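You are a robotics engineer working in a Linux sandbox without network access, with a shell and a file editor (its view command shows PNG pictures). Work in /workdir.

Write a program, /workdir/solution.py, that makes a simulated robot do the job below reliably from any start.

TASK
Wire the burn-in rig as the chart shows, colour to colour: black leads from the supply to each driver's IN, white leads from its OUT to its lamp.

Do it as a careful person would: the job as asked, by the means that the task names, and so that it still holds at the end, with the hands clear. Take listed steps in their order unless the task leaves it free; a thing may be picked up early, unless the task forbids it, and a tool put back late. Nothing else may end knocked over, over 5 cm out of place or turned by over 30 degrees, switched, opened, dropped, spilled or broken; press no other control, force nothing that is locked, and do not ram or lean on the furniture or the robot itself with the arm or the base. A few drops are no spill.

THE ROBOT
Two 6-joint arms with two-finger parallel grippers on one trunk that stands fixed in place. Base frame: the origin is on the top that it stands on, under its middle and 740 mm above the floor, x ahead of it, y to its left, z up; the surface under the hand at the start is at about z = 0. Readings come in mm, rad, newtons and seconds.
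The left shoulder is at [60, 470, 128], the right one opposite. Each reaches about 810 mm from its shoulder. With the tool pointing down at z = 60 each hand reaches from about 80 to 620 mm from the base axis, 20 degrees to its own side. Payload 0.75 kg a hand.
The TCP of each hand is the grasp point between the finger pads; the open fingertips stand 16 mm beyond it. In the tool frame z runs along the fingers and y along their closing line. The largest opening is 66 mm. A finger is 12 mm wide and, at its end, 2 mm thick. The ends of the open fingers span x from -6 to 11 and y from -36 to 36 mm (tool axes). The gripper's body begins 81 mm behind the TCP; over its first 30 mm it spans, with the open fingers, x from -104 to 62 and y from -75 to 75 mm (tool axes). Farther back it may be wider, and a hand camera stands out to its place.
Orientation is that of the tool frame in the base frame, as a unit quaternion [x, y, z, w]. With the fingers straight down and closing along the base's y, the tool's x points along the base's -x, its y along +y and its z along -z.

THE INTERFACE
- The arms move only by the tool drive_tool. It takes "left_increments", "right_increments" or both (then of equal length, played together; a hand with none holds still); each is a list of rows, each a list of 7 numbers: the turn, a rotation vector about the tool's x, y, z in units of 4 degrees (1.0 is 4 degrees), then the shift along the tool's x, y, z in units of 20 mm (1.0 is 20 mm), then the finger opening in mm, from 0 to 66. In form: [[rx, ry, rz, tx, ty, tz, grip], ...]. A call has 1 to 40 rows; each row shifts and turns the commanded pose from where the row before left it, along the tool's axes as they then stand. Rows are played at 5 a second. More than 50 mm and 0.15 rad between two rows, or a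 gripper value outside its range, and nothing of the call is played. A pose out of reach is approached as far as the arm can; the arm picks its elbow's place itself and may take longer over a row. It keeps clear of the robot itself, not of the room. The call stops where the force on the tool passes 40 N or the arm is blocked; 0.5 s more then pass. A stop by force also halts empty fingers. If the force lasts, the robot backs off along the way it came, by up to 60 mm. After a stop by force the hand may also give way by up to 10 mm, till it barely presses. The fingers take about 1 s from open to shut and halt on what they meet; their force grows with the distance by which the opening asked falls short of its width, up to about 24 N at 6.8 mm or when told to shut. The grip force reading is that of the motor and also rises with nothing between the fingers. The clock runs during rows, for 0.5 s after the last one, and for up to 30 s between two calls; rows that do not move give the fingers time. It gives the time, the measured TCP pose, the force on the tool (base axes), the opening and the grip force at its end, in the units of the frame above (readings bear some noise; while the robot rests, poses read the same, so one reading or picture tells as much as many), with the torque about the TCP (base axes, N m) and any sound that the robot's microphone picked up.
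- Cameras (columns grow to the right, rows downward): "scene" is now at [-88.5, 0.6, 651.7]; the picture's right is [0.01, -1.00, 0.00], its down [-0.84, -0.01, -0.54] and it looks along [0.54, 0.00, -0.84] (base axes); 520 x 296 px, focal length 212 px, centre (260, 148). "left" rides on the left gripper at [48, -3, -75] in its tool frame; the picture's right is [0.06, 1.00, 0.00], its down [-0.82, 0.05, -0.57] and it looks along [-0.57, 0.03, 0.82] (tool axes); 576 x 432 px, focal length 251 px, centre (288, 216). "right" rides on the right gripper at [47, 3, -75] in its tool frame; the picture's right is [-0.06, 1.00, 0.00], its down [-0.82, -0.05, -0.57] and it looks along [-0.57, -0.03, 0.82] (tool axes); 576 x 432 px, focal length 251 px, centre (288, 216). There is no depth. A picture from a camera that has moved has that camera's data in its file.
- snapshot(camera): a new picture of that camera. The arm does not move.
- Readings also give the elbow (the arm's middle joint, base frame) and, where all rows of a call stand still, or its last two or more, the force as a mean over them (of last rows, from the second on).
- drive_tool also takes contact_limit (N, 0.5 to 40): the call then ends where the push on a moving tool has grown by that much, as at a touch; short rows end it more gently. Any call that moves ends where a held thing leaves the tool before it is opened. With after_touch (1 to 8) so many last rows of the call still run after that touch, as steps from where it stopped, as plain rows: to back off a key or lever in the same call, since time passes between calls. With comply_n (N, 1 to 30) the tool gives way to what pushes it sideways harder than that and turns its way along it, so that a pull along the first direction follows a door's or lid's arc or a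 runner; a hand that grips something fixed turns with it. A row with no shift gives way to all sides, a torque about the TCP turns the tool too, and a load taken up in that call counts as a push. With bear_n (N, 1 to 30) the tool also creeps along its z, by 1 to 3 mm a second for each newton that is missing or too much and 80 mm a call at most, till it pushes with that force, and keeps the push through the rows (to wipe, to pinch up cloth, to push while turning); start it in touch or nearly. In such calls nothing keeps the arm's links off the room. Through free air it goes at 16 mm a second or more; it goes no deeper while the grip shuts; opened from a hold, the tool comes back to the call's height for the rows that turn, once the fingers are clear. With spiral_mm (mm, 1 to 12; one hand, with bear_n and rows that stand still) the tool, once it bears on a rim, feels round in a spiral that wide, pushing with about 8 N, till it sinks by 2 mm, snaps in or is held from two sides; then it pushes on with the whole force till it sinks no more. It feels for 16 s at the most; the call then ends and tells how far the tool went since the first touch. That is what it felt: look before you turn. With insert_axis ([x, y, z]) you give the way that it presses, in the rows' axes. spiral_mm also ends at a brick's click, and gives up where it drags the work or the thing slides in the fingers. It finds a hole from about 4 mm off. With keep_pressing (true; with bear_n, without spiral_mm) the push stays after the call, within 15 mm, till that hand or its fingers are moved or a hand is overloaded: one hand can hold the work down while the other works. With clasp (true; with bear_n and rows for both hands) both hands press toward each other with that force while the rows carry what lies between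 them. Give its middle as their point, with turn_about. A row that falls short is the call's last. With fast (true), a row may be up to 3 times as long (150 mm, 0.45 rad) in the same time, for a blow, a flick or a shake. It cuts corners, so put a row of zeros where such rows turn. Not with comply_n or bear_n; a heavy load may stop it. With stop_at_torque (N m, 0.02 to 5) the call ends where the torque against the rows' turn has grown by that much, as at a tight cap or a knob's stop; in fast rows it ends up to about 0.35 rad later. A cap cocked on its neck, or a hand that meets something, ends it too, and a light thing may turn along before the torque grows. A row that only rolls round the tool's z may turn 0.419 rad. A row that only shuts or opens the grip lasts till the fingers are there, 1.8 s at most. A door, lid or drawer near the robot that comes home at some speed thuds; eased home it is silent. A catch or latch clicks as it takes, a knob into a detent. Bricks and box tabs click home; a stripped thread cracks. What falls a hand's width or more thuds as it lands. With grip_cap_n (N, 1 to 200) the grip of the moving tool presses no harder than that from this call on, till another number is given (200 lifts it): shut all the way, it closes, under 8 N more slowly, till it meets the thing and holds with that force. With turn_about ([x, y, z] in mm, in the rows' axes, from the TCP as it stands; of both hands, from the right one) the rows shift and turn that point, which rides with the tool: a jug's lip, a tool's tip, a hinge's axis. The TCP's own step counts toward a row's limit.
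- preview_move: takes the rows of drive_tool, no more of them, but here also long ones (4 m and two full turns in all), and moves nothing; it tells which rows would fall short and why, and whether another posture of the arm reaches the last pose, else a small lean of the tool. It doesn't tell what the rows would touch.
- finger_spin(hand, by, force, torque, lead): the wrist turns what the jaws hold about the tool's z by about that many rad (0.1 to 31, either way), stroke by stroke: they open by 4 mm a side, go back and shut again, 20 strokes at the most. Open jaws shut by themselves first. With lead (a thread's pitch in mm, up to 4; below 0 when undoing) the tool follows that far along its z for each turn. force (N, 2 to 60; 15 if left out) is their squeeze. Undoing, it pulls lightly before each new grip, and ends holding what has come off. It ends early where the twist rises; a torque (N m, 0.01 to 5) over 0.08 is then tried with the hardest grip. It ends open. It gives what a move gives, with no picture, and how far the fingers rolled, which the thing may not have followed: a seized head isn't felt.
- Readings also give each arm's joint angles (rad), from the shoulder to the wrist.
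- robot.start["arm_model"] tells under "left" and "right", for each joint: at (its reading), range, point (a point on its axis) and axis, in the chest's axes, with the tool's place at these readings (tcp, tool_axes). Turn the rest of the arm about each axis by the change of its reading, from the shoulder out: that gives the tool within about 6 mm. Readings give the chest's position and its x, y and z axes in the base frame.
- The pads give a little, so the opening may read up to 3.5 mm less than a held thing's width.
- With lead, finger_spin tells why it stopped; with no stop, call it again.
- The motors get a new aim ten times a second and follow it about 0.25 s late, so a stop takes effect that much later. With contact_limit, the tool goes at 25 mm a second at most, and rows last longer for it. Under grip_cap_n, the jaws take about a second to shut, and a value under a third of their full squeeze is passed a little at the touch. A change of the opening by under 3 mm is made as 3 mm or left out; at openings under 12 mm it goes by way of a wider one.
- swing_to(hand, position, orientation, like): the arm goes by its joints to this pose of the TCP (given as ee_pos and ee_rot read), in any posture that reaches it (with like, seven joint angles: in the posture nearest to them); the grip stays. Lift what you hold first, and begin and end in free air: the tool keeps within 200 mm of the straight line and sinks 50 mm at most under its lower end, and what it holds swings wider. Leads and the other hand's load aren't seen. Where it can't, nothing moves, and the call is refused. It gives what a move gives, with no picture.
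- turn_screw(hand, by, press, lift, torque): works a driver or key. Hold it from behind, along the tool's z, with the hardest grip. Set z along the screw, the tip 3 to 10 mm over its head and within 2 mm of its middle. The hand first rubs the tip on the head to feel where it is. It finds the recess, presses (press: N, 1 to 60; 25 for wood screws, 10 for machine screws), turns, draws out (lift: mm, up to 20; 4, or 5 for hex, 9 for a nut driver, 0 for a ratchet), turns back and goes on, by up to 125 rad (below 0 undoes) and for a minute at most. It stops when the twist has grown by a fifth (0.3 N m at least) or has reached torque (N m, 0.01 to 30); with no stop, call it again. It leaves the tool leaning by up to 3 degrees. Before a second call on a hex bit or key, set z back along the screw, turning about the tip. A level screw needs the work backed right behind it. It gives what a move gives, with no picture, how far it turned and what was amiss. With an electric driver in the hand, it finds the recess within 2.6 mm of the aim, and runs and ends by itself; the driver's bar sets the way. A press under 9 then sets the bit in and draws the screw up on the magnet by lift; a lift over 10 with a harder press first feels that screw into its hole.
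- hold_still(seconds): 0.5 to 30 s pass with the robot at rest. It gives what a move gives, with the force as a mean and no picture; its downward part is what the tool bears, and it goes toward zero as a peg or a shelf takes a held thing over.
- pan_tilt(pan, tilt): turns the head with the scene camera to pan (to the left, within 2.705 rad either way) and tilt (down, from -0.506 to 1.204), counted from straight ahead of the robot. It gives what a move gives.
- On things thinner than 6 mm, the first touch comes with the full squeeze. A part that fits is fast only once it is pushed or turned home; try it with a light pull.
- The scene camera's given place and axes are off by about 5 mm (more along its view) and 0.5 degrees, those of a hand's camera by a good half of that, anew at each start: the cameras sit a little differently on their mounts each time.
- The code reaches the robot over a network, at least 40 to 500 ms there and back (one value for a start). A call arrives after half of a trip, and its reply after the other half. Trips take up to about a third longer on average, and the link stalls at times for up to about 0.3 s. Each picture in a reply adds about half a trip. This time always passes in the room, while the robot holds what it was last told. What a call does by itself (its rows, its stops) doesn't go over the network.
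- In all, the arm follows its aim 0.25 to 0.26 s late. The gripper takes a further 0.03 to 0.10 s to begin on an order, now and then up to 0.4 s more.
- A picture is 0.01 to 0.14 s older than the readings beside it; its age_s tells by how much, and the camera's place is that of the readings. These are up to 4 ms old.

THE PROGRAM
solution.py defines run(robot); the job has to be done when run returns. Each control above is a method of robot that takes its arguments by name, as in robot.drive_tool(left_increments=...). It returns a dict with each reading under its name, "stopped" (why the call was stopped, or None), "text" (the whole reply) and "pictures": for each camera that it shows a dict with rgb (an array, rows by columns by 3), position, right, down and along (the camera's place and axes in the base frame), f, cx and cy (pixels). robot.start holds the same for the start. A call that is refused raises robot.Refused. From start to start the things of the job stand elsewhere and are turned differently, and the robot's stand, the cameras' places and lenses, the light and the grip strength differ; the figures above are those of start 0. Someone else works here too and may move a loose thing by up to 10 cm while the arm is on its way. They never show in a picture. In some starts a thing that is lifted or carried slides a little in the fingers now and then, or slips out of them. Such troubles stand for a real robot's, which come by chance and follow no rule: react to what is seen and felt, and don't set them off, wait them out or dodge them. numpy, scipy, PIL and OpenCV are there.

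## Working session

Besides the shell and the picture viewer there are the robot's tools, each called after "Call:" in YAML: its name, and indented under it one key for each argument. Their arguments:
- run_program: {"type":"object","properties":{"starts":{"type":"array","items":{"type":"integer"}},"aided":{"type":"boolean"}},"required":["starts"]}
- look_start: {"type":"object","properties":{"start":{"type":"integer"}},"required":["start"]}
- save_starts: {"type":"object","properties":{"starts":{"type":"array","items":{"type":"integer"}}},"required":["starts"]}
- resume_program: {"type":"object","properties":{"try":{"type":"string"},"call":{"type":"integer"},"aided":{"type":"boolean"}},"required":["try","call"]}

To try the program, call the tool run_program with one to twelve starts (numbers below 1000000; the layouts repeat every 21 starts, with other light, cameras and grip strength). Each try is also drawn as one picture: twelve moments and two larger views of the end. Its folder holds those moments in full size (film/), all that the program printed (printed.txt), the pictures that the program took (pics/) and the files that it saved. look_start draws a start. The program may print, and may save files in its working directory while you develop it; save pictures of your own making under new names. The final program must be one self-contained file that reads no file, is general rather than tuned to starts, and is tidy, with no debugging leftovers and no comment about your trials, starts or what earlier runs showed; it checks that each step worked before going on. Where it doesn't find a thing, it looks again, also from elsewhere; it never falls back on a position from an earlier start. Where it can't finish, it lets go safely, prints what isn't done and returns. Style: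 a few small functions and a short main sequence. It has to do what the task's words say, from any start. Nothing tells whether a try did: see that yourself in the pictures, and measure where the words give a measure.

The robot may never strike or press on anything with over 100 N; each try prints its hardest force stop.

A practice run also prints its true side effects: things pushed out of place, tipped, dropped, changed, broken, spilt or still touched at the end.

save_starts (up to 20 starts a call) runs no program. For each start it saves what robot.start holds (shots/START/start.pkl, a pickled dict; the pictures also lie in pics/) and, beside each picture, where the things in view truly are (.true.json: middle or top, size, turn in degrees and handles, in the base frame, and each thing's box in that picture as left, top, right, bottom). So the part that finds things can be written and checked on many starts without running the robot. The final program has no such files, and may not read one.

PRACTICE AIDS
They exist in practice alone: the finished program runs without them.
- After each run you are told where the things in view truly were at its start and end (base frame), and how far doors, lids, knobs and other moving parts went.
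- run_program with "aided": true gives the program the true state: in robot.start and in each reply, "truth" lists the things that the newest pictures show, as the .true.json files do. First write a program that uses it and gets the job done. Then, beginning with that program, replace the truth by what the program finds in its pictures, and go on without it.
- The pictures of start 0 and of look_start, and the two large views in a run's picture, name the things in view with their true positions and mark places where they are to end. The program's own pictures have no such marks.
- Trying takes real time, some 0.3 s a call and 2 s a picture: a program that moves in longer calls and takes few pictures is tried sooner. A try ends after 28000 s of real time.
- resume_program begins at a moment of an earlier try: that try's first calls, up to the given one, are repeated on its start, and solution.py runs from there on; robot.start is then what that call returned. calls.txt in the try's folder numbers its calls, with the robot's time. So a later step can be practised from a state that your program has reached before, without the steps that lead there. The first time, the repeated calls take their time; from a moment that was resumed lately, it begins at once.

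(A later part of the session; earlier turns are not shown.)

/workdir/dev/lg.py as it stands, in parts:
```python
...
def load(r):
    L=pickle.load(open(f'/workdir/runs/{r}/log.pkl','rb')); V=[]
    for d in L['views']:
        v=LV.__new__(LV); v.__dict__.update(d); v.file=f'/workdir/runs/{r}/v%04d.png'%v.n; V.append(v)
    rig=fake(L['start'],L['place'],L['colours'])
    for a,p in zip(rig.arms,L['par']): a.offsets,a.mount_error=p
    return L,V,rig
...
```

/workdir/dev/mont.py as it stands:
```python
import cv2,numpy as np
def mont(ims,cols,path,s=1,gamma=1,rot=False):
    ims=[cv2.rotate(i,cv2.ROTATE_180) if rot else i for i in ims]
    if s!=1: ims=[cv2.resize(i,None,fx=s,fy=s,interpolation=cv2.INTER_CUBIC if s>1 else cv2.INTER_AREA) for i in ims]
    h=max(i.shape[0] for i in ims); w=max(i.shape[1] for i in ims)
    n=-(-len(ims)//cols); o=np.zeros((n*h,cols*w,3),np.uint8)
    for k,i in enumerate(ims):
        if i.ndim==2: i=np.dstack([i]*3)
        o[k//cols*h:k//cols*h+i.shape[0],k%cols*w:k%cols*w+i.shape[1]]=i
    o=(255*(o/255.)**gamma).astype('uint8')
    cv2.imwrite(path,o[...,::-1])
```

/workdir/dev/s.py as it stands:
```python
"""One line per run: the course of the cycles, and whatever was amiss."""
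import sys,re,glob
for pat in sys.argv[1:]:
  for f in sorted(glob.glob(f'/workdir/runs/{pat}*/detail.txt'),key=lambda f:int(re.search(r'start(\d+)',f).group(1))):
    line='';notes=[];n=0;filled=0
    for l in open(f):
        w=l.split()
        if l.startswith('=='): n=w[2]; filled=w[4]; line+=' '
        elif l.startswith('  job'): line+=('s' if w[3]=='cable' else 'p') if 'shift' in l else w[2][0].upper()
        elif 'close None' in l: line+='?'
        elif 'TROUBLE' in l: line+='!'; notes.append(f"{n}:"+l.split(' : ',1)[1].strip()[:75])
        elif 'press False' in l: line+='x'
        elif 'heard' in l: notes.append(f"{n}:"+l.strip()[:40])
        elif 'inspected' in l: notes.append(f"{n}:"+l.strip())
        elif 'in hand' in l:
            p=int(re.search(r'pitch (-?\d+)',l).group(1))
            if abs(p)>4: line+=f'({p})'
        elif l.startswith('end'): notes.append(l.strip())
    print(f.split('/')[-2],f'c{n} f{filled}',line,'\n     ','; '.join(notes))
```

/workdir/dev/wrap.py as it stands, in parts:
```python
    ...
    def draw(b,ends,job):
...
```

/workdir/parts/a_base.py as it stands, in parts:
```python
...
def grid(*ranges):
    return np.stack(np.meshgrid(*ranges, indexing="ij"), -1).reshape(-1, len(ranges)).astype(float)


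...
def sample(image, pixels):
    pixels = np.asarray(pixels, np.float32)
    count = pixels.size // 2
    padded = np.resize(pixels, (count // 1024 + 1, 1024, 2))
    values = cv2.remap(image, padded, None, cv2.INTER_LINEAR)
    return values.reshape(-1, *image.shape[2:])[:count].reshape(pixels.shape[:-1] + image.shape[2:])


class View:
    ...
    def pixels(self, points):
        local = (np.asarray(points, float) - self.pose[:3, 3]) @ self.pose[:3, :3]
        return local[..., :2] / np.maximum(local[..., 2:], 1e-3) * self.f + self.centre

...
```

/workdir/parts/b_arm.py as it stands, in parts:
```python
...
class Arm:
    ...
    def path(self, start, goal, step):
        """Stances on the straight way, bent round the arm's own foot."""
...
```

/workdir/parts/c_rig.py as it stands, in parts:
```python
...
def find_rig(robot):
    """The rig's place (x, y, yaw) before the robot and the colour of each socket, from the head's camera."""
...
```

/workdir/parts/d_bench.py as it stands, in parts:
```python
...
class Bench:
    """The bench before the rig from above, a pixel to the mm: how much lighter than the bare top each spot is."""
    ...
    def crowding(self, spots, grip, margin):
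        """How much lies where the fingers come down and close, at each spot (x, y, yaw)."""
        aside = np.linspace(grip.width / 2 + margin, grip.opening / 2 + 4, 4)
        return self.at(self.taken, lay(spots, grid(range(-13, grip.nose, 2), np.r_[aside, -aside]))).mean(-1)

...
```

```bash
cd /workdir && cat parts/g_act.py; cat dev/wrap.py; cat dev/mk.py dev/build.py
```

```text
# Doing it

def sweep(rig):
    views = []
    for arm in rig.arms:
        for aside in range(30, 541, 85):
            arm.move(arm.station(225, aside, 180, -90, -10 if aside > 100 else -3), step=44, rest=3)
            views.append(arm.look())
        arm.park()
    return Bench(views, rig)


def look_closely(rig, job):
    """The job's spot as it is now, or None where other things lie in the fingers' way."""
    job.arm.move(job.arm.above(job.spot), rest=3)
    view, kind = job.arm.look(), job.end.kind
    near = Bench([view], rig)
    if job.grip is BY_PLUG:
        plugs = [plug for _, plug in near.plugs(kind) if norm((plug - job.spot)[:2]) < 12]
        if not plugs or abs(wrap(plugs[0][2] - job.end.plug[2])) > 30:
            raise Trouble("a plug is no longer where it was")
        pose = fit_plug(view, [view.rgb], kind, frame([*plugs[0][:2], 6], axes_of(plugs[0][2])), in_hand=False)
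        spot = np.r_[pose[:2, 3], job.spot[2] + wrap(bearing(pose[:2, 0]) - job.end.plug[2])]
    else:
        spots = np.column_stack([lay(job.spot, grid([0], np.arange(-5, 5.1, 0.5))), [job.spot[2]] * 21])
        shows = near.at(near.shows[kind], lay(spots, grid(range(-10, 11, 2), (-1, 1)))).mean(1)
        if shows.max() < 0.4:
            raise Trouble("a cable is no longer where it was")
        spot = spots[shows > shows.max() - 0.05].mean(0)
    return spot if near.crowding(spot, job.grip, 3.5) < 0.03 else None


def take_hold(arm, grasp, grip):
    arm.grip = grip.opening
    arm.move(lifted(grasp, 90))
    arm.settle(lifted(grasp, grasp[2] + 17), tolerance=1.3, step=15)
    arm.move(grasp, step=3)
    arm.ease()
    arm.fingers(0, rest=6)


def check_hold(arm, grip, slack=0.0):
    if not grip.width - 3.5 < arm.gap < grip.width + slack:
        raise Trouble(f"the {arm.side} hand holds {arm.gap:.1f} mm and not {grip.width}")


def let_go(arm, grip):
    arm.fingers(grip.opening)
    arm.move(lifted(arm.stance, 100) - [4, 0, 0, 0, 0, 0], step=20)


def holes_at(rig, view, socket):
    """Where on the rig's face this view shows the socket's hole, if it does."""
    lens = view.pose[:3, 3]
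    rays = [view.rays(pixel) for colour, pixel in find_holes(view.rgb) if colour == rig.colours[socket]]
    return [place for place in (lens - ray * lens[0] / ray[0] for ray in rays) if norm(place - SOCKETS[socket]) < 3]


class Insertion:
    """A plug before its socket; held is the plug's pose in the tool's frame."""

    def __init__(self, arm, socket, roll, held):
        self.arm, self.socket, self.roll, self.held = arm, socket, roll, held
        self.kind, self.hole = TAKES[socket], SOCKETS[socket]

    @property
    def depth(self):
        return carry(self.arm.pose @ self.held, [self.kind.tip, 0, 0])[0]

    def at(self, depth, aside=0.0, up=0.0):
        """The stance that has the plug straight, with its tip so deep in the hole."""
        plug = frame(self.hole + [depth - self.kind.tip, aside, up], axes_of(0, 0, self.roll))
        return stance_of(plug @ np.linalg.inv(self.held))

    def line_up(self, rig):
        """Finds the hole, and the plug between the fingers: it is what two views before the rig have in common."""
        self.arm.move(self.at(-36), step=15, rest=2)
        farther = self.arm.look()
        self.arm.settle(self.at(-10), step=6)
        check_hold(self.arm, BY_PLUG)
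        view = self.arm.look()
        self.hole = next(iter(holes_at(rig, view, self.socket)), self.hole)
        plug = fit_plug(view, [view.rgb, farther.rgb], self.kind, view.tool @ self.held, in_hand=True)
        self.held = np.linalg.inv(view.tool) @ plug
        if not -13 < self.at(0)[4] < 32:
            raise Trouble("a plug sits askew in the fingers")

    def feel(self):
        """Touches the face and rubs in growing circles till the tip drops into the hole."""
        self.arm.move(self.at(-8), step=4)
        self.arm.settle(self.at(-3), tolerance=0.8, step=2)
        self.arm.move(self.at(1), step=2, push=(2, 0, 0))
        for radius in (1, 2, 3):
            if self.depth < 3:
                circle = [self.at(1.5, *radius * towards(angle)) for angle in range(0, 361, 30)]
                self.arm.follow(circle + [self.at(1.5)], push=(4, 0, 0))

    def press(self):
        """Pushes harder and harder till the plug snaps home, then eases off. Tells whether it did."""
        for force in (4, 8, 10, 12, 14, 16, 18):
            self.arm.move(self.at(self.depth + 2), push=(force, 0, 0), rest=2)
            if "snap" in self.arm.heard or force >= 12 and self.depth < 2.5:
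                break
        self.arm.ease()
        return "snap" in self.arm.heard


def seat(rig, insertion):
    for _ in range(2):
        insertion.line_up(rig)
        insertion.feel()
        if insertion.press():
            return rig.filled.add(insertion.socket)
        insertion.arm.move(insertion.at(-8), step=4)
    raise Trouble(f"the plug does not go into {rig.name(insertion.socket)}")


def do(rig, job, spot):
    """Picks up at the spot, then seats the plug or lays the lead down. After a mishap it puts back what it holds."""
    arm, grasp = job.arm, grasp_at(spot, job.grip, job.route[0][5])
    slack = 0 if job.socket is not None else 3
    take_hold(arm, grasp, job.grip)
    check_hold(arm, job.grip, slack)
    held = carry(np.linalg.inv(arm.pose), [*spot[:2], 6 + abs(grasp[5]) / 10]) * [1, 0, 1]
    try:
        arm.move(lifted(grasp), *job.route[2:], step=20)
        check_hold(arm, job.grip, slack)
        if job.socket is not None:
            seat(rig, Insertion(arm, job.socket, job.route[-1][5], frame(held, DOWN)))
    except Trouble:
        if arm.gap > 1.5:
            back = np.r_[min(arm.stance[0], -45), arm.stance[1:]]
            arm.move(back, lifted(back), *job.route[-2:0:-1], grasp + [0, 0, 3, 0, 0, 0], step=20)
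        raise
    rig.left_at[job.socket if job.end.socket is None else job.end.socket] = job.leaves
    let_go(arm, job.grip)


def advance(rig, tried):
    """Seats one more plug, or else moves a lead so that it can be done."""
    for job in jobs(rig, sweep(rig), tried[:]):
        tried.append(job)
        spot = look_closely(rig, job)
        if spot is not None:
            return do(rig, job, spot)
        job.arm.park()
    raise Trouble("no lead can be taken hold of")


def inspect(rig):
    """Looks at each filled socket, and counts it as empty again if its hole shows."""
    for arm in rig.arms:
        for socket in [socket for socket in sorted(rig.filled) if SOCKET_Y[socket] * arm.sign > 0]:
            arm.move(np.array([-65, SOCKET_Y[socket], 95, 0, 0, 0]), rest=3)
            if holes_at(rig, arm.look(), socket):
                rig.filled.remove(socket)
        arm.park()


def stand_clear(arms):
    for arm in arms:
        if norm(arm.stance - arm.station(250, 420, 300)) > 30:
            if arm.stance[2] < 85:
                let_go(arm, BY_PLUG)
            arm.park()
            arm.anchor()


def wire(rig):
    tried, most, setbacks = [], 0, 0
    while len(rig.filled) < 16 and setbacks < 12:
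        for arm in rig.arms:
            arm.heard = ""
        try:
            advance(rig, tried)
        except Trouble as trouble:
            print(f"Looking again: {trouble}")
        stand_clear(rig.arms)
        if len(rig.filled) == 16 or setbacks == 5 or any("pop" in arm.heard for arm in rig.arms):
            inspect(rig)
        setbacks += 1
        if len(rig.filled) > most:
            tried, most, setbacks = [], len(rig.filled), 0


def run(robot):
    arms, rig = [Arm(robot, side) for side in ("left", "right")], None
    try:
        stand_clear(arms)
        rig = Rig(robot, arms)
        wire(rig)
    except Trouble as trouble:
        print(f"Stopping: {trouble}")
    missing = [rig.name(socket) for socket in range(16) if socket not in rig.filled] if rig else ["any socket"]
    print("Not done: no plug is in " + ", ".join(missing) if missing else "All eight leads are plugged in.")
"""Runs the parts with logging."""
import sys,pickle,time,traceback,types
sys.path.insert(0,'/workdir/dev')
import numpy as np,cv2
def make(src):
    G={'__name__':'sol'}; exec(src,G)
    np.set_printoptions(precision=1,suppress=True,linewidth=220)
    OUT=open('detail.txt','w'); FINE=open('fine.txt','w'); LOG=dict(views=[],cycles=[]); S=types.SimpleNamespace(rig=None,ends=[],n=0,calls=0)
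    def say(*a): print(*a,file=OUT,flush=True); print(*a,file=FINE,flush=True)
    def caller():
        f=sys._getframe(2)
        while f.f_code.co_name in('drive','order','ease','follow','move','settle','fingers','w','look','<genexpr>','<listcomp>'): f=f.f_back
        return f.f_code.co_name
    def wrap(obj,name,after=None,before=None):
        get=(lambda:obj[name]) if isinstance(obj,dict) else (lambda:getattr(obj,name))
        try: f=get()
        except (KeyError,AttributeError): return
        def w(*a,**k):
            if before: before(*a,**k)
            try: r=f(*a,**k)
            except G['Trouble'] as t:
                if not getattr(t,'told',0): t.told=1; say('  TROUBLE in',name,':',t)
                raise
            if after: after(r,*a,**k)
            return r
        obj.__setitem__(name,w) if isinstance(obj,dict) else setattr(obj,name,w)
    Arm=G['Arm']
    def looked(v,arm):
        v.tag=caller(); v.n=len(LOG['views']); v.cycle=S.n; v.side=arm.side; v.truth=S.truth; d=dict(v.__dict__); cv2.imwrite('v%04d.png'%v.n,d.pop('rgb')[:,:,::-1]); LOG['views'].append(d)
    wrap(Arm,'look',looked)
    def took(r,arm,reply):
        if hasattr(arm,'mount'):
            t=caller()
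            print('    ',reply['time'],t,arm.side[0],arm.stance,arm.gap,reply[arm.side+'_wrist_force'],reply.get('heard',''),reply['stopped'] or '',file=FINE,flush=True)
            if reply.get('heard') and 'snap' not in str(reply.get('heard')): say('  heard',reply['heard'],t)
    wrap(Arm,'take',took); wrap(Arm,'drive'); wrap(Arm,'move')
    def draw(b,ends,job):
        lay=G['lay']; im=np.dstack([110+140*b.shows[G['WHITE']]-110*b.shows[G['BLACK']]]*3)*(0.6+0.4*b.seen[...,None]); im=im.astype('uint8').copy()
        P=[[-13,-7],[13,-7],[22,0],[13,7],[-13,7]]
        for e in ends:
            cv2.polylines(im,[b.pixels(e.course).astype('int32')],False,(0,0,255) if e.socket is None else (0,255,255))
            cv2.polylines(im,[b.pixels(lay(e.plug,P)).astype('int32')],True,(0,255,0))
        for s in S.rig.filled: cv2.circle(im,b.pixels(G['SOCKETS'][s]-[5,0,0]).astype(int).tolist(),5,(0,200,0),-1)
        if job:
            cv2.circle(im,b.pixels(job.leaves).astype(int).tolist(),6,(0,128,255),-1)
            cv2.polylines(im,[b.pixels(np.array(job.route)[:,:2]).astype('int32')],False,(255,255,0) if job.socket is not None else (255,0,255),2); cv2.circle(im,b.pixels(job.spot).astype(int).tolist(),10,(255,255,0),1)
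        im=im[::-1,::-1].copy(); cv2.putText(im,str(S.n),(10,40),0,1.3,(0,255,255),3); cv2.imwrite('bench%02d.png'%S.n,im)
    def begin(rig,*a): S.rig=rig; S.n+=1; S.ends=[]; LOG['cycles'].append(dict(n=S.n,filled=set(rig.filled))); say('== cycle',S.n,'filled',len(rig.filled),'t',rig.arms[0].reply['time'],'call',S.calls,'real %d'%(time.time()-S.t0))
    def swept(b,rig): S.bench=b; draw(b,[],None)
    wrap(G,'sweep',swept,begin)
    def leads(r,b,kind,*a): S.ends+=r; say('  leads',kind.name,len(r),[G['SOCKET_Y'][e.socket] for e in r if e.socket is not None]); draw(b,S.ends,None)
    wrap(G['Bench'],'leads',leads)
    def job(rig,j): say('  job',j.arm.side[0],j.end.kind.name,'plug' if j.grip is G['BY_PLUG'] else 'cable',j.spot,'lean',j.route[0][5],'->',G['SOCKET_Y'][j.socket] if j.socket is not None else 'shift',j.route[-1][[0,1,3,5]]); draw(S.bench,S.ends,j)
    wrap(G,'look_closely',lambda r,rig,j:say('   close',None if r is None else r-j.spot),job)
    wrap(G,'take_hold',lambda r,arm,g,*a,**k:say('   held',arm.gap,'off',arm.stance-g))
    wrap(G,'check_hold'); wrap(G,'seat'); wrap(G,'advance'); wrap(G,'do')
    
    wrap(G,'inspect',lambda r,rig:say('   inspected',len(rig.filled))); wrap(G,'stand_clear')
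    I=G['Insertion']
    wrap(I,'line_up',lambda r,i,v:say('   in hand',S.held[:3,3],'->',i.held[:3,3],'pitch %.0f'%i.at(0)[4],'gap',i.arm.gap,'hole',i.hole-G['SOCKETS'][i.socket]),lambda i,r:setattr(S,'held',i.held))
    wrap(I,'feel',lambda r,i:say('   felt %.1f'%i.depth))
    wrap(I,'press',lambda r,i:say('   press',r,'%.1f'%i.depth,i.arm.reply[i.arm.side+'_wrist_force']))
    wrap(I,'learn_from_miss',lambda r,i,v:say('   learnt',i.held))
    def run(robot):
        S.t0=time.time(); S.truth=None
        class R:
            start=robot.start; Refused=robot.Refused
            def __getattr__(s,n):
                def f(**k):
                    S.calls+=1; r=getattr(robot,n)(**k)
                    if n=='snapshot': S.truth=r.get('truth')
                    return r
                return f
        try: G['run'](R())
        finally:
            if S.rig: LOG.update(place=S.rig.place,colours=S.rig.colours,start=robot.start,par=[(a.offsets,a.mount_error) for a in S.rig.arms])
            pickle.dump(LOG,open('log.pkl','wb')); say('end real %d cpu %d'%(time.time()-S.t0,time.process_time()))
    return run
import sys; sys.path.insert(0,'/workdir/dev')
import build
src=build.source(); compile(src,'s','exec')
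open('/workdir/solution.py','w').write("import sys; sys.path.insert(0,'/workdir/dev')\nimport wrap\nSRC=%r\nrun=wrap.make(SRC)\n"%src)
print(src.count('\n'),'lines')
import glob
def source(): return ''.join(open(f).read() for f in sorted(glob.glob('/workdir/parts/*.py')))
if __name__=='__main__': open('/workdir/solution.py','w').write(source())
```

```bash
cd /workdir && python3 dev/s.py 019; ls runs/019* | head -30; cat dev/benches.py dev/t10.py dev/sets.py; ls shots | head -30
```

```text
019_start0 c31 f15  B B B B B B p! s B s?s B W W W W?s W s B W(-13)x(-13)x! W?s?s?s s W?p?s?s?s s W(6)x! s W W s s W W 
      7:a plug is no longer where it was; 17:heard pop let_go; 17:inspected 11; 19:the plug does not go into the yellow lamp's socket for the white lead; 22:inspected 12; 24:a plug sits askew in the fingers; 31:inspected 16; end real 1625 cpu 165
019_start1 c31 f15  Bx! B s B s B B s! p! s! s?s?s! p! s?s! p?s?s?s B?s B B p! s B B W?W?W W W?W?W?W W?s W W W W?s?p?s W W 
      1:the right arm stopped: stopped in row 6 (right hand): the force on the tool; 8:a cable is no longer where it was; 9:a plug is no longer where it was; 10:a cable is no longer where it was; 11:a cable is no longer where it was; 12:a plug is no longer where it was; 13:a cable is no longer where it was; 13:inspected 4; 18:a plug is no longer where it was; 31:inspected 16; end real 1369 cpu 167
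019_start2 c25 f12  B s?s B s B s B s B s s s B?s s?s! s B?s?p?s s?s B?s?s?p?W(6)x(6) B?W B W W W W p!! 
      14:a cable is no longer where it was; 15:inspected 5; 25:the right arm fell short; 25:the right arm fell short; end real 1177 cpu 130
019_start3 c30 f13  B B B B s Bx B s B B B W W?s W W W s W W(-7)x! W?s?s Wxx! Wxx! s?p Wxx! W(-9)x(-10)x! s?p s?s?s?Wx(-11)x! s?p W(-8)x(-8)x! s! 
      8:heard pop do; 8:inspected 5; 19:a plug sits askew in the fingers; 21:the plug does not go into the red driver's socket for the white lead; 22:the plug does not go into the red driver's socket for the white lead; 24:the plug does not go into the red driver's socket for the white lead; 24:inspected 13; 25:the plug does not go into the red driver's socket for the white lead; 27:the plug does not go into the red driver's socket for the white lead; 29:the plug does not go into the red driver's socket for the white lead; 30:the left hand holds 0.0 mm and not 4; end real 1672 cpu 183
019_start4 c23 f4  B B B B s s B?s! s s?s s B s?s?s?s p?s?s?s! s! s s s?p?s! s! s! s?s! s?p?s! s B(16) 
      7:the left hand holds 0.0 mm and not 4; 10:inspected 4; 13:the left hand holds 0.0 mm and not 4; 14:the left hand holds 0.0 mm and not 4; 16:heard pop do; 16:inspected 4; 17:a cable is no longer where it was; 17:inspected 4; 18:a cable is no longer where it was; 19:a cable is no longer where it was; 20:a cable is no longer where it was; 21:the left hand holds 0.0 mm and not 4; end real 980 cpu 113
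019_start5 c40 f14  B B B B?s B s B?B s B p! s s! s B s B p B?s s B B W W W W W s W s s Wx! Wxx! s Wxx! W(-5)xx! s s s s Wx(-7)x! 
      10:a plug is no longer where it was; 12:a cable is no longer where it was; 13:heard pop, pop do; 13:inspected 4; 15:inspected 5; 31:a plug sits askew in the fingers; 32:the plug does not go into the green lamp's socket for the white lead; 34:the plug does not go into the green lamp's socket for the white lead; 34:inspected 14; 35:the plug does not go into the green lamp's socket for the white lead; 40:the plug does not go into the green lamp's socket for the white lead; end real 1909 cpu 213
runs/019_start0:
bench01.png
bench02.png
bench03.png
bench04.png
bench05.png
bench06.png
bench07.png
bench08.png
bench09.png
bench10.png
bench11.png
bench12.png
bench13.png
bench14.png
bench15.png
bench16.png
bench17.png
bench18.png
bench19.png
bench20.png
bench21.png
bench22.png
bench23.png
bench24.png
bench25.png
bench26.png
bench27.png
bench28.png
bench29.png
import sys,glob; sys.path.insert(0,'/workdir/dev')
from mont import *
r=sys.argv[1]; part=sys.argv[2]
sl={'l':np.s_[:360,100:800],'r':np.s_[:360,560:1260],'m':np.s_[:360,330:1030],'a':np.s_[:430,100:1260]}[part]
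ks=[k for a in sys.argv[3:] for k in (range(int(a.split('-')[0]),int(a.split('-')[-1])+1))]
ims=[]
for k in ks:
    im=cv2.imread(f'runs/{r}/bench%02d.png'%k)[sl][:,:,::-1].copy(); cv2.putText(im,str(k),(10,im.shape[0]-10),0,1.3,(255,255,0),3); ims.append(im)
n=len(ims); w=ims[0].shape[1]; cols=(2 if n<=4 else 3 if n<=9 else 4) if w<800 else (2 if n<=8 else 3)
mont(ims,cols,'dev/m0.png',min(1,1500/cols/w))
from sets import *
ims=[]
for a in sys.argv[1:]:
    r,cs=a.split(':'); cs=[int(c) for c in cs.split(',')]
    for d,b,rig in benches(r):
        if d['n'] in cs:
            t=time.time(); G=jobs(rig,b,[]); j=next(G,None); print(r,d['n'],*(js(j) if j else []),'%.1f'%(time.time()-t))
            im=draw(b,[j.end] if j else [],j)[::-1,::-1].copy()
            if j: cv2.circle(im,b.pixels(j.leaves).astype(int).tolist(),8,(255,128,0),-1)
            ims.append(im[::-1,::-1][:430,100:-100])
mont(ims,3,'dev/m0.png',0.44)
"""Caches the mosaics of logged sweeps with the true plugs."""
from lg import *
import os
def benches(r):
    f=f'/tmp/b_{r}.pkl'
    if not os.path.exists(f):
        L,V,rig=load(r); out=[]; W=rig.arms[0].base
        for c in L['cycles']:
            vs=[v for v in V if v.tag=='sweep' and v.cycle==c['n']]
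            if len(vs)<14: continue
            b=Bench(vs,rig); T=[]
            for v in vs:
                for t in v.truth or []:
                    if 'plug' in t['name']:
                        p=carry(W,t['centre'])
                        if all(norm(p-q[0])>3 for q in T): T.append((p,t['yaw']+90,t['tilt'],'black' if 'round' in t['name'] else 'white'))
            out.append(dict(run=r,n=c['n'],filled=c['filled'],truth=T,shows={k.name:np.float16(s) for k,s in b.shows.items()},seen=b.seen>0,taken=b.taken>0,views=[v.n for v in vs]))
        pickle.dump((out,dict(start=L['start'],place=L['place'],colours=L['colours'])),open(f,'wb'))
    out,M=pickle.load(open(f,'rb')); rig=fake(M['start'],M['place'],M['colours'])
    for d in out:
        b=Bench.__new__(Bench); b.shows={k:np.float32(d['shows'][k.name]) for k in(BLACK,WHITE)}; b.seen=np.float32(d['seen']); b.taken=np.float32(d['taken'])
        rig.filled=set(d['filled']); yield d,b,rig
0
1
10
11
12
13
14
15
16
17
18
19
2
3
4
5
6
7
8
9
```

View /workdir/start0/pics/000_scene.png

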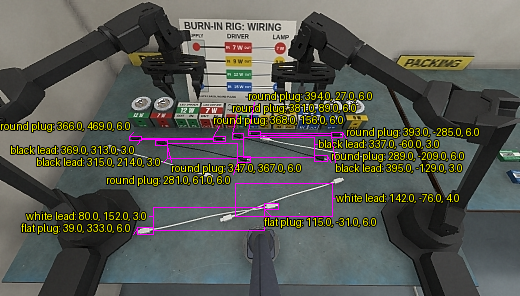

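```bash
cd /workdir && python3 dev/benches.py 019_start5 a 1-12 && echo ok
```

```text
ok
```

View /workdir/dev/m0.png

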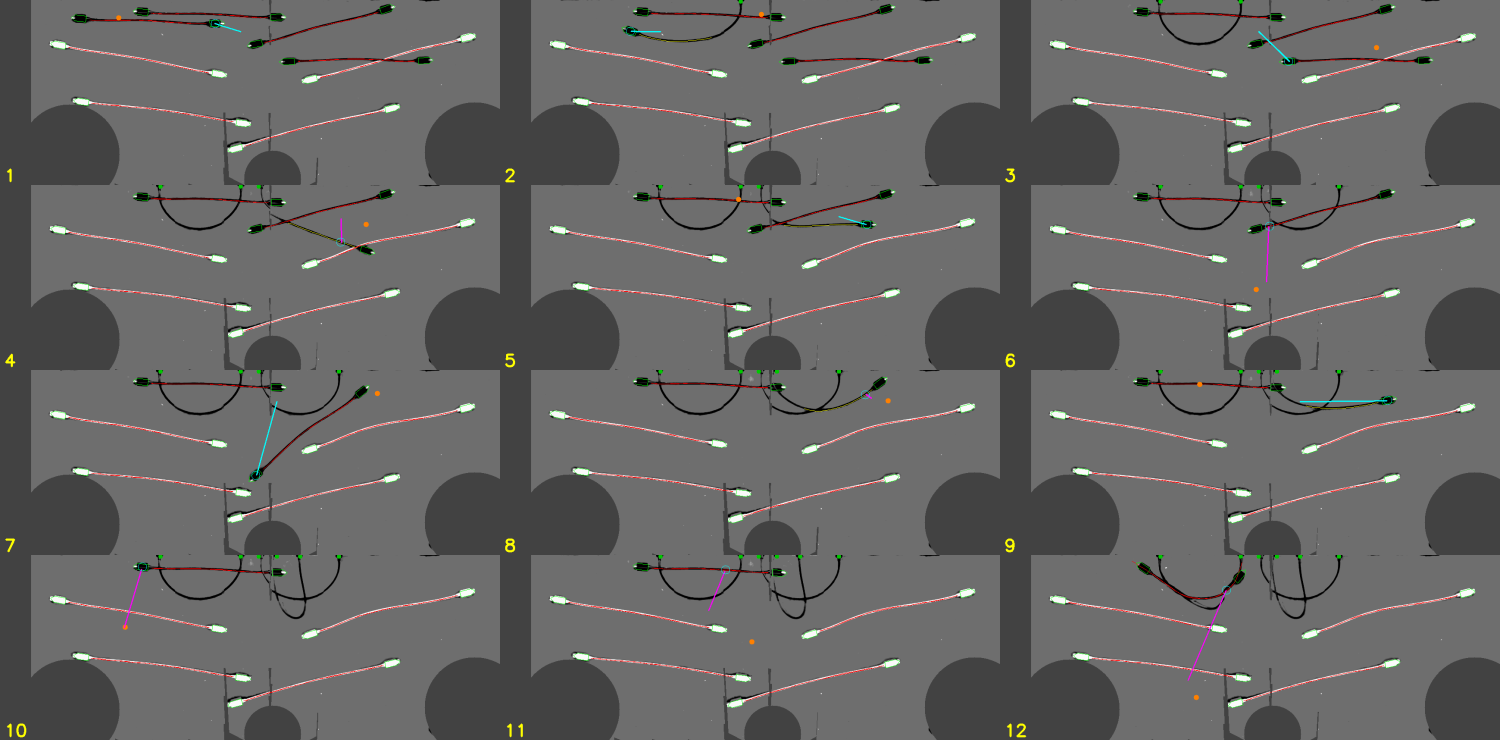

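```bash
cd /workdir && tail -12 runs/019_start2/detail.txt; tail -22 runs/019_start2/fine.txt | cut -c1-170; echo; head -12 runs/019_start1/detail.txt; grep -n "stopped" -B14 runs/019_start1/fine.txt | head -40 | cut -c1-170
```

```text
   held 12.8 off [ 1.1 -0.8 -1.3  0.1 -0.3 -0.2]
   in hand [-3.2  0.   9.6] -> [-1.4  0.4  7.2] pitch -1 gap 12.8 hole [ 0.  -0.3 -0.2]
   felt 2.0
   press True 8.7 [5.3, 2.8, -1.5]
== cycle 25 filled 12 t 2206.2 call 1444 real 1154
  leads black 0 []
  leads white 2 []
  job r white plug [-249.9 -489.4 -103.4] lean -22.0 -> shift [-169.9 -447.4  -91.4    0. ]
   close [ 0.9 -1.1  0.6]
  TROUBLE in move : the right arm fell short
  TROUBLE in move : the right arm fell short
end real 1177 cpu 130
     2309.1 sweep l [-196.5  503.   186.   -89.8   -9.6    1. ] 66.0 [5.1, -2.0, 3.6]  
     2310.9 sweep l [-195.5  590.5  182.6  -90.   -10.1    0.7] 66.0 [-0.8, -1.3, 3.6]  
     2314.6 park l [-172.2  468.3  297.9    0.1   -0.1   -0. ] 66.0 [-4.9, 2.5, -6.8]  
     2320.2 sweep r [-199.8   18.7  178.7   89.9   -3.5    0.2] 66.0 [-3.8, -12.0, -4.2]  
     2322.2 sweep r [-195.   -64.3  181.8   90.1   -9.5   -0.3] 66.0 [3.7, 10.1, 0.9]  
     2324.0 sweep r [-199.  -149.8  182.8   90.2   -9.7   -0.3] 66.0 [3.5, 8.9, 2.6]  
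     2325.9 sweep r [-200.6 -233.7  179.6   90.3   -9.5   -0.3] 66.0 [3.5, 6.7, 2.9]  
     2327.7 sweep r [-203.  -319.8  182.8   90.1   -9.5   -1. ] 66.0 [4.4, 4.7, 1.9]  
     2329.5 sweep r [-202.1 -405.6  181.1   89.7   -9.7   -1.5] 66.0 [4.5, 2.8, 3.2]  
     2331.3 sweep r [-201.6 -490.8  180.1   90.1  -10.    -0.2] 66.0 [-3.9, 2.3, -3.0]  
     2335.0 park r [-177.4 -371.   300.5   -0.1   -0.1    0.2] 66.0 [-3.3, -1.2, -6.2]  
  leads black 0 []
  leads white 2 []
  job r white plug [-249.9 -489.4 -103.4] lean -22.0 -> shift [-169.9 -447.4  -91.4    0. ]
     2340.6 look_closely r [-202.8 -520.   100.5 -103.5    0.2    0. ] 66.0 [2.4, -0.1, 3.5]  
   close [ 0.9 -1.1  0.6]
     2342.6 take_hold r [-242.  -491.7   91.5 -103.     0.3  -21.8] 23.6 [-0.3, -1.1, 1.0]  
     2343.4 take_hold r [-242.2 -491.8   91.4 -102.9    0.4  -21.8] 23.6 [0.4, -1.5, 2.1]  
  TROUBLE in move : the right arm fell short
     2347.7 park r [-175.5 -372.3  357.5    0.3   -0.5    0.1] 65.6 [-3.6, -1.4, -7.6]  
  TROUBLE in move : the right arm fell short
end real 1177 cpu 130

== cycle 1 filled 0 t 39.8 call 46 real 36
  leads black 8 []
  leads white 8 []
  job r black plug [-132.7    2.7   81.4] lean 0.0 -> -63 [-75 -63   0   0]
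   close [-1.5 -0.3  2.6]
   held 12.9 off [ 0.8  0.9  3.   0.2  0.2 -0.2]
   in hand [-1.  0. 14.] -> [-1.4  0.3 13.1] pitch -0 gap 12.9 hole [ 0.  -0.3 -0.1]
   felt 3.4
   press False 9.0 [4.3, 6.1, -2.7]
  TROUBLE in drive : the right arm stopped: stopped in row 6 (right hand): the force on the tool passed its limit at 40 N (the readings are from after the stop); the commanded pose is now the measured one
== cycle 2 filled 0 t 90.9 call 127 real 109
  leads black 8 []
80-     161.2 feel r [-22.8 -62.5  54.2   0.1   0.    0.3] 12.9 [-13.2, -12.1, -0.5]  
81-     164.8 feel r [-21.9 -63.8  48.1   0.    0.1  -0.2] 12.9 [2.9, 11.2, -4.3]  
82-     168.4 feel r [-21.4 -63.7  49.8  -0.1  -0.2  -0. ] 12.9 [1.9, 8.1, -4.4]  
83-     172.0 feel r [-20.6 -64.   49.4   0.5   0.2  -0.1] 12.9 [8.1, 19.2, 0.7]  
84-   felt 3.4
85-     173.2 press r [-19.9 -63.5  50.9  -0.   -0.4  -0.3] 12.9 [-18.9, -15.6, -3.6]  
86-     174.4 press r [-18.6 -63.7  50.7   0.2  -0.4  -0.3] 12.9 [-10.3, 0.9, -6.8]  
87-     175.6 press r [-18.1 -63.5  50.6   0.2  -0.1  -0.2] 12.9 [-3.5, 14.4, -2.7]  
88-     176.7 press r [-17.1 -63.5  50.3   0.1   0.1   0.1] 12.9 [-6.4, 11.7, 8.3]  
89-     177.9 press r [-16.8 -63.5  50.3   0.2   0.    0.1] 12.9 [-17.8, 3.5, 1.7]  
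90-     179.1 press r [-16.8 -63.5  50.3   0.3  -0.1  -0.1] 12.9 [-31.8, -9.9, -6.2]  
91-     180.3 press r [-15.2 -63.1  50.3   0.2   0.1  -0.1] 12.9 [-29.7, -8.7, -5.6]  
92-     181.5 press r [-15.  -63.6  50.6   0.2   0.1  -0.1] 12.9 [4.3, 6.1, -2.7]  
93-   press False 9.0 [4.3, 6.1, -2.7]
94:     183.3 seat r [-17.2 -64.4  50.3  -0.1   1.7   1.1] 13.2 [-9.7, -11.3, -7.8]  stopped in row 6 (right hand): the force on the tool passed its limit at 40 N (the re
95:  TROUBLE in drive : the right arm stopped: stopped in row 6 (right hand): the force on the tool passed its limit at 40 N (the readings are from after the stop); the c
```

```bash
cd /workdir && cat dev/lg.py dev/close.py dev/offline.py | head -90; python3 - <<'E'
import pickle,glob
for f in sorted(glob.glob('runs/01[5-9]*/log.pkl')):
    L=pickle.load(open(f,'rb'))
    if 'colours' in L: print(f,[round(float(x)) for x in L['place']],''.join(c[0] for c in L['colours']))
E
```

```text
import sys; sys.path.insert(0,'/workdir/dev')
from offline import *
class LV(View):
    def __getattr__(s,n):
        if n!='rgb': raise AttributeError(n)
        return cv2.imread(s.file)[:,:,::-1].copy()
def load(r):
    L=pickle.load(open(f'/workdir/runs/{r}/log.pkl','rb')); V=[]
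    for d in L['views']:
        v=LV.__new__(LV); v.__dict__.update(d); v.file=f'/workdir/runs/{r}/v%04d.png'%v.n; V.append(v)
    rig=fake(L['start'],L['place'],L['colours'])
    for a,p in zip(rig.arms,L['par']): a.offsets,a.mount_error=p
    return L,V,rig
def overlay(v,kind,P,S=4,R=(34,64),c=None):
    c=v.pixels(P[:3,3] if c is None else c).astype(int); o=c-R
    im=cv2.resize(cv2.getRectSubPix(v.rgb,(2*R[0],2*R[1]),(c[0]-.5,c[1]-.5)),None,fx=S,fy=S,interpolation=cv2.INTER_CUBIC)
    im=(255*(im/255.)**.6).astype('uint8')
    pts,_=plug_edges(kind,carry(np.linalg.inv(P),v.pose[:3,3]),True)
    for p in (v.pixels(carry(P,pts.reshape(-1,3)))-o+.5)*S-.5: cv2.circle(im,tuple(np.round(p).astype(int).tolist()),1,(255,0,0),-1)
    for p in (v.pixels(carry(P,[[kind.tip,0,0]]))-o+.5)*S-.5: cv2.circle(im,tuple(np.round(p).astype(int).tolist()),2,(0,0,255),-1)
    return im[::-1,::-1]
def true_plug(v,rig,near):
    W=rig.arms[0].base
    return min([t for t in v.truth if 'plug' in t['name']],key=lambda t:norm(carry(W,t['centre'])-near))
"""Close looks of given cycles: the picture, and the mosaic with the finger area."""
from lg import *
import re
ims=[]
for a in sys.argv[1:]:
    r,cs=a.split(':'); L,V,rig=load(r); J={}; want=[]; seen=[]
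    for l in open(f'runs/{r}/detail.txt'):
        if l.startswith('=='): c=int(l.split()[2])
        if ('close None' in l or 'in look_closely' in l) and (cs=='*' or str(c) in cs.split(',')): want.append(f'{c}.{len(J[c])-1}')
        if l.startswith('  job'): J.setdefault(c,[]).append((l.split()[3],np.array(re.search(r'\[([^]]*)\]',l).group(1).split(),float)))
    for c in want:
        c,k=(list(map(int,c.split('.')))+[0])[:2]
        v=[v for v in V if v.tag=='look_closely' and v.cycle==c][k]; g,spot=J[c][k]; grip=BY_PLUG if g=='plug' else BY_CABLE
        if any(norm((spot-o)[:2])<6 for o in seen): continue
        seen.append(spot); b=Bench([v],rig); pts=spot[:2]+grid(np.arange(45,-45,-.5),np.arange(45,-45,-.5)).reshape(180,180,2)
        raw=sample(v.rgb,v.pixels(np.dstack([pts,np.full((180,180),4)]))); raw=(255*(raw/255.)**.7).astype('uint8')
        m=draw(b)[::-1,::-1].copy(); m[b.taken>0,0]//=2; m[b.taken>0,2]=255; m=sample(m,b.pixels(pts)).copy()
        for sgn in(1,-1):
            q=lay(spot,[[-13,sgn*(grip.width/2+3.5)],[grip.nose,sgn*(grip.width/2+3.5)],[grip.nose,sgn*(grip.opening/2+4)],[-13,sgn*(grip.opening/2+4)]])
            cv2.polylines(m,[np.int32((spot[:2]+45-q)[:,::-1]*2)],True,(255,0,0))
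        cv2.putText(raw,f'{r[9:]}.{c}.{k}',(2,175),0,.5,(255,255,0)); ims.append(np.vstack([raw,m]))
print(len(ims)); mont(ims[:24],8,'dev/m0.png',1)
import sys,pickle,time,types; sys.path.insert(0,'/workdir/dev')
import build,core
from mont import *
exec(build.source())
np.set_printoptions(precision=1,suppress=True,linewidth=200)
def draw(b,ends=(),job=None):
    im=np.dstack([110+140*b.shows[WHITE]-110*b.shows[BLACK]]*3)*(0.6+0.4*b.seen[...,None]); im=im.astype('uint8').copy()
    P=[[-13,-7],[13,-7],[22,0],[13,7],[-13,7]]
    for e in ends:
        cv2.polylines(im,[b.pixels(e.course).astype('int32')],False,(255,0,0) if e.socket is None else (255,255,0))
        cv2.polylines(im,[b.pixels(lay(e.plug,P)).astype('int32')],True,(0,255,0))
    if job: cv2.polylines(im,[b.pixels(np.array(job.route)[:,:2]).astype('int32')],False,(0,255,255) if job.socket is not None else (255,0,255),2); cv2.circle(im,b.pixels(job.spot).astype(int).tolist(),10,(0,255,255),1)
    return im[::-1,::-1]
def fake(start,place,colours):
    R=types.SimpleNamespace(start=start,swing_to=lambda **k:start,Refused=KeyError)
    rig=Rig.__new__(Rig); rig.arms=[Arm(R,s) for s in('left','right')]; rig.filled=set(); rig.left_at={}; rig.colours=colours; rig.set_place(place); return rig
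def conv(L,tag):
    W=np.linalg.inv(L['rig'].pose); out=[]
    for v in L['views']:
        if v.tag.startswith(tag):
            n=View.__new__(View); n.__dict__.update(v.__dict__); n.pose=W@v.pose; n.tool=W@v.tool; out.append(n)
    return out,W
def js(j): return (j.arm.side[0],j.end.kind.name,'plug' if j.grip is BY_PLUG else 'cable',j.spot,'lean',j.route[0][5],'->',SOCKET_Y[j.socket] if j.socket is not None else 'shift',j.route[-1])
if __name__=='__main__':
  ims=[]
  for r in sys.argv[1:]:
    L=pickle.load(open(f'runs/{r}/log.pkl','rb')); V,W=conv(L,'sweep'); p=L['rig'].place
    rig=fake(L['start'],[p[0],p[1],np.degrees(p[2])],L['rig'].colours); b=Bench(V,rig.robot_parts); print(r)
    t=time.time()
    for k,j in enumerate(jobs(rig,b,0)):
        print('  ',*js(j),'%.1f'%(time.time()-t))
        if k==0: ims.append(draw(b,(),j))
        if k==4: break
  mont(ims,2,'dev/m0.png',0.6)Traceback (most recent call last):
  File "<stdin>", line 3, in <module>
ModuleNotFoundError: No module named 'core'
```

```bash
cd /workdir && python3 - <<'E'
import sys; sys.path.insert(0,'dev')
from offline import *
for s in range(20):
    st=pickle.load(open(f'shots/{s}/start.pkl','rb'))
    R=types.SimpleNamespace(pan_tilt=lambda **k:0,snapshot=lambda **k:st)
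    try:
        p,c=find_rig(R); print(s,np.array(p),''.join(x[0] for x in c[:4]),''.join(x[0] for x in c[4:6]),''.join(x[0] for x in c[6:10]),''.join(x[0] for x in c[10:12]),''.join(x[0] for x in c[12:]))
    except Trouble as t: print(s,t)
E
grep -h "press" runs/019*/detail.txt | awk '{print $2,$3}' | sort | uniq -c | awk '{printf "%s:%s×%s ",$2,$3,$1}'
```

```text
0 [418.  48.   0.] grgg rr rgby yy bbby
1 [414.  52.   0.] grgg rr rgby yy bbby
2 the rig is not to be seen
3 [438.  56.   0.] grgg rr rgby yy bbby
4 the rig is not to be seen
5 [414.  52.   0.] grgg rr rgby yy bbby
6 [422. -48.   0.] grgg rr rgby yy bbby
7 [426. -40.   0.] grgg rr rgby yy bbby
8 [414.  48.   0.] grgg rr rgby yy bbby
9 [422.  52.   0.] grgg rr rgby yy bbby
10 [422.  48.   0.] grgg rr rgby yy bbby
11 [426. -60.   0.] grgg rr rgby yy bbby
12 [426.  56.   0.] grgg rr rgby yy bbby
13 [418.  48.   0.] grgg rr rgby yy bbby
14 [406. -44.   0.] grgg rr rgby yy bbby
15 [418.  60.   0.] grgg rr rgby yy bbby
16 [426. -52.   0.] grgg rr rgby yy bbby
17 [426.  -48.   -1.5] grgg rr rgby yy bbby
18 [406.   48.   -1.5] grgg rr rgby yy bbby
19 [426.  48.   0.] grgg rr rgby yy bbby
False:-0.0×1 False:-0.2×1 False:-0.4×2 False:-0.5×1 False:-0.7×1 False:-0.9×1 False:0.3×1 False:0.5×2 False:0.7×1 False:1.0×3 False:1.1×2 False:1.2×1 False:1.6×1 False:3.1×1 False:3.7×1 False:4.0×1 False:4.1×1 False:4.6×1 False:4.7×1 False:4.9×1 False:5.5×1 False:5.7×1 False:9.0×1 True:10.0×6 True:10.1×1 True:10.2×3 True:10.3×7 True:10.4×4 True:10.6×1 True:10.7×1 True:10.8×1 True:11.0×1 True:11.2×1 True:7.6×1 True:8.2×3 True:8.3×2 True:8.4×1 True:8.6×3 True:8.7×1 True:8.8×3 True:8.9×3 True:9.0×2 True:9.1×4 True:9.2×4 True:9.3×2 True:9.4×7 True:9.5×4 True:9.6×1 True:9.7×6 True:9.8×5 True:9.9×3 
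```

```bash
cd /workdir && python3 - <<'E'
import sys; sys.path.insert(0,'dev')
from offline import *
import glob
for f in sorted(glob.glob('runs/019*/log.pkl')):
    L=pickle.load(open(f,'rb'))
    if 'colours' in L: print(f,[round(float(x)) for x in L['place']],''.join(c[0] for c in L['colours']))
ims=[cv2.imread(f'runs/019_start{k}/bench01.png')[:430,100:1260,::-1] for k in range(6)]
mont(ims,2,'dev/m0.png',0.62)
E
```

```text
runs/019_start0/log.pkl [419, 47, 0] grggrrrgbyyybbby
runs/019_start1/log.pkl [422, 50, 0] grggrrrgbyyybbby
runs/019_start2/log.pkl [424, -47, 0] grggrrrgbyyybbby
runs/019_start3/log.pkl [415, 53, 1] grggrrrgbyyybbby
runs/019_start4/log.pkl [373, 2, 0] grggrrrgbyyybbby
runs/019_start5/log.pkl [417, 50, 0] grggrrrgbyyybbby
```

View /workdir/dev/m0.png

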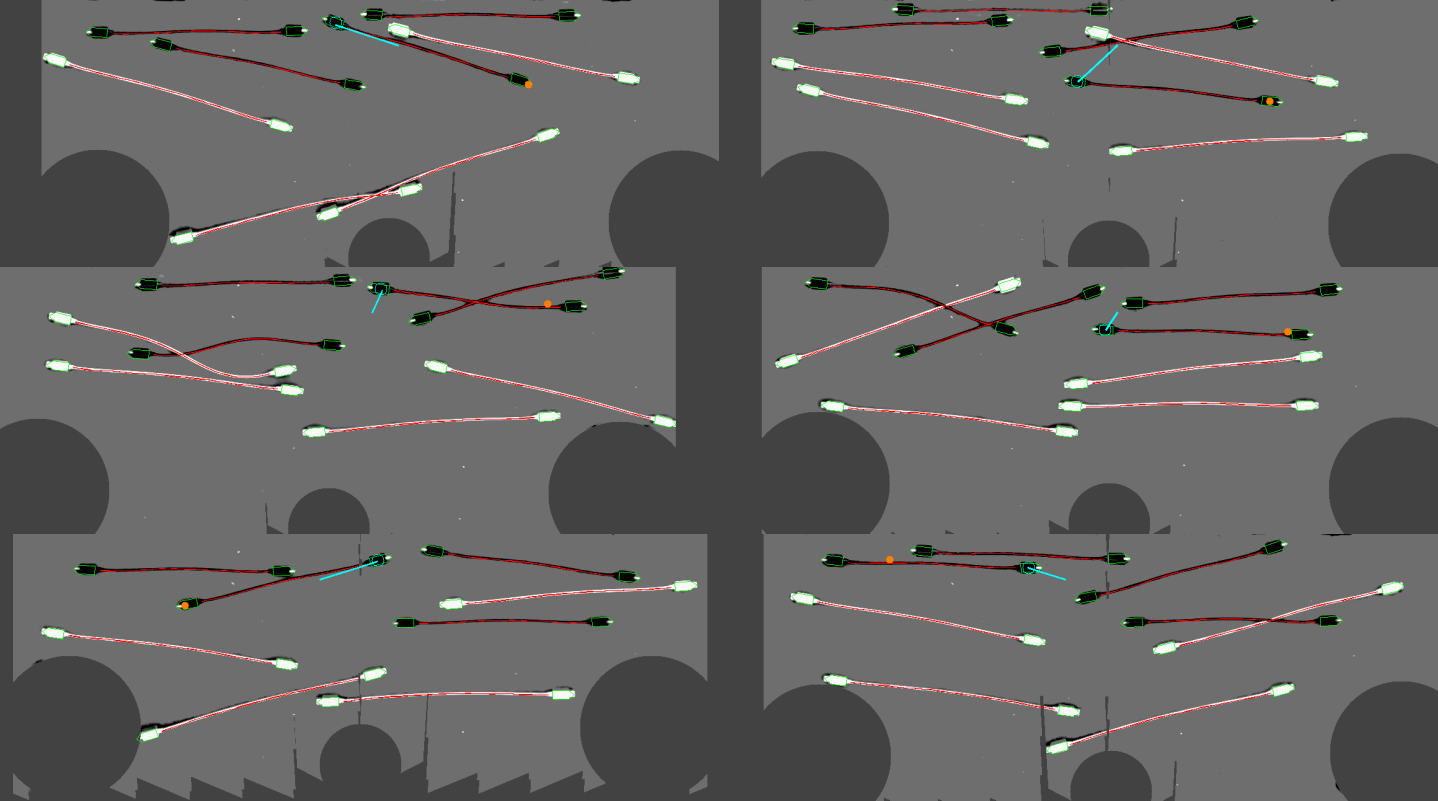

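```bash
cd /workdir && cat > dev/t11.py <<'E'
"""Close looks at plugs: local likeness, crowding."""
from lg import *
import re
def looks(r):
    L,V,rig=load(r); J={}
    for l in open(f'runs/{r}/detail.txt'):
        if l.startswith('=='): c=int(l.split()[2])
        if l.startswith('  job'): J.setdefault(c,[]).append([l.split()[2],l.split()[3],np.array(re.search(r'\[([^]]*)\]',l).group(1).split(),float),'ok'])
        if 'close None' in l: J[c][-1][3]='none'
        if 'in look_closely' in l: J[c][-1][3]='lost'
    for c,js_ in J.items():
        for k,(v,j) in enumerate(zip([v for v in V if v.tag=='look_closely' and v.cycle==c],js_)):
            yield rig,f'{r[9:]}.{c}.{k}',v,BLACK if j[0]=='black' else WHITE,BY_PLUG if j[1]=='plug' else BY_CABLE,j[2],j[3]
if __name__=='__main__':
  ims=[]
  for r in sys.argv[1:]:
    for rig,name,v,kind,grip,spot,res in looks(r):
        if res!='lost': continue
        b=Bench([v],rig); pts=spot[:2]+grid(np.arange(60,-60,-.6),np.arange(60,-60,-.6)).reshape(200,200,2)
        raw=sample(v.rgb,v.pixels(np.dstack([pts,np.full((200,200),4)]))); raw=(255*(raw/255.)**.7).astype('uint8')
        m=draw(b)[::-1,::-1].copy(); m=sample(m,b.pixels(pts)).copy()
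        cv2.putText(raw,name+' '+('p' if grip is BY_PLUG else 'c'),(2,195),0,.5,(255,255,0)); cv2.circle(m,(100,100),2,(255,0,0),-1); ims.append(np.vstack([raw,m]))
  print(len(ims)); mont(ims[:21],7,'dev/m0.png',1)
E
python3 dev/t11.py 019_start{0,1,2,4,5}
```

```text
15
```

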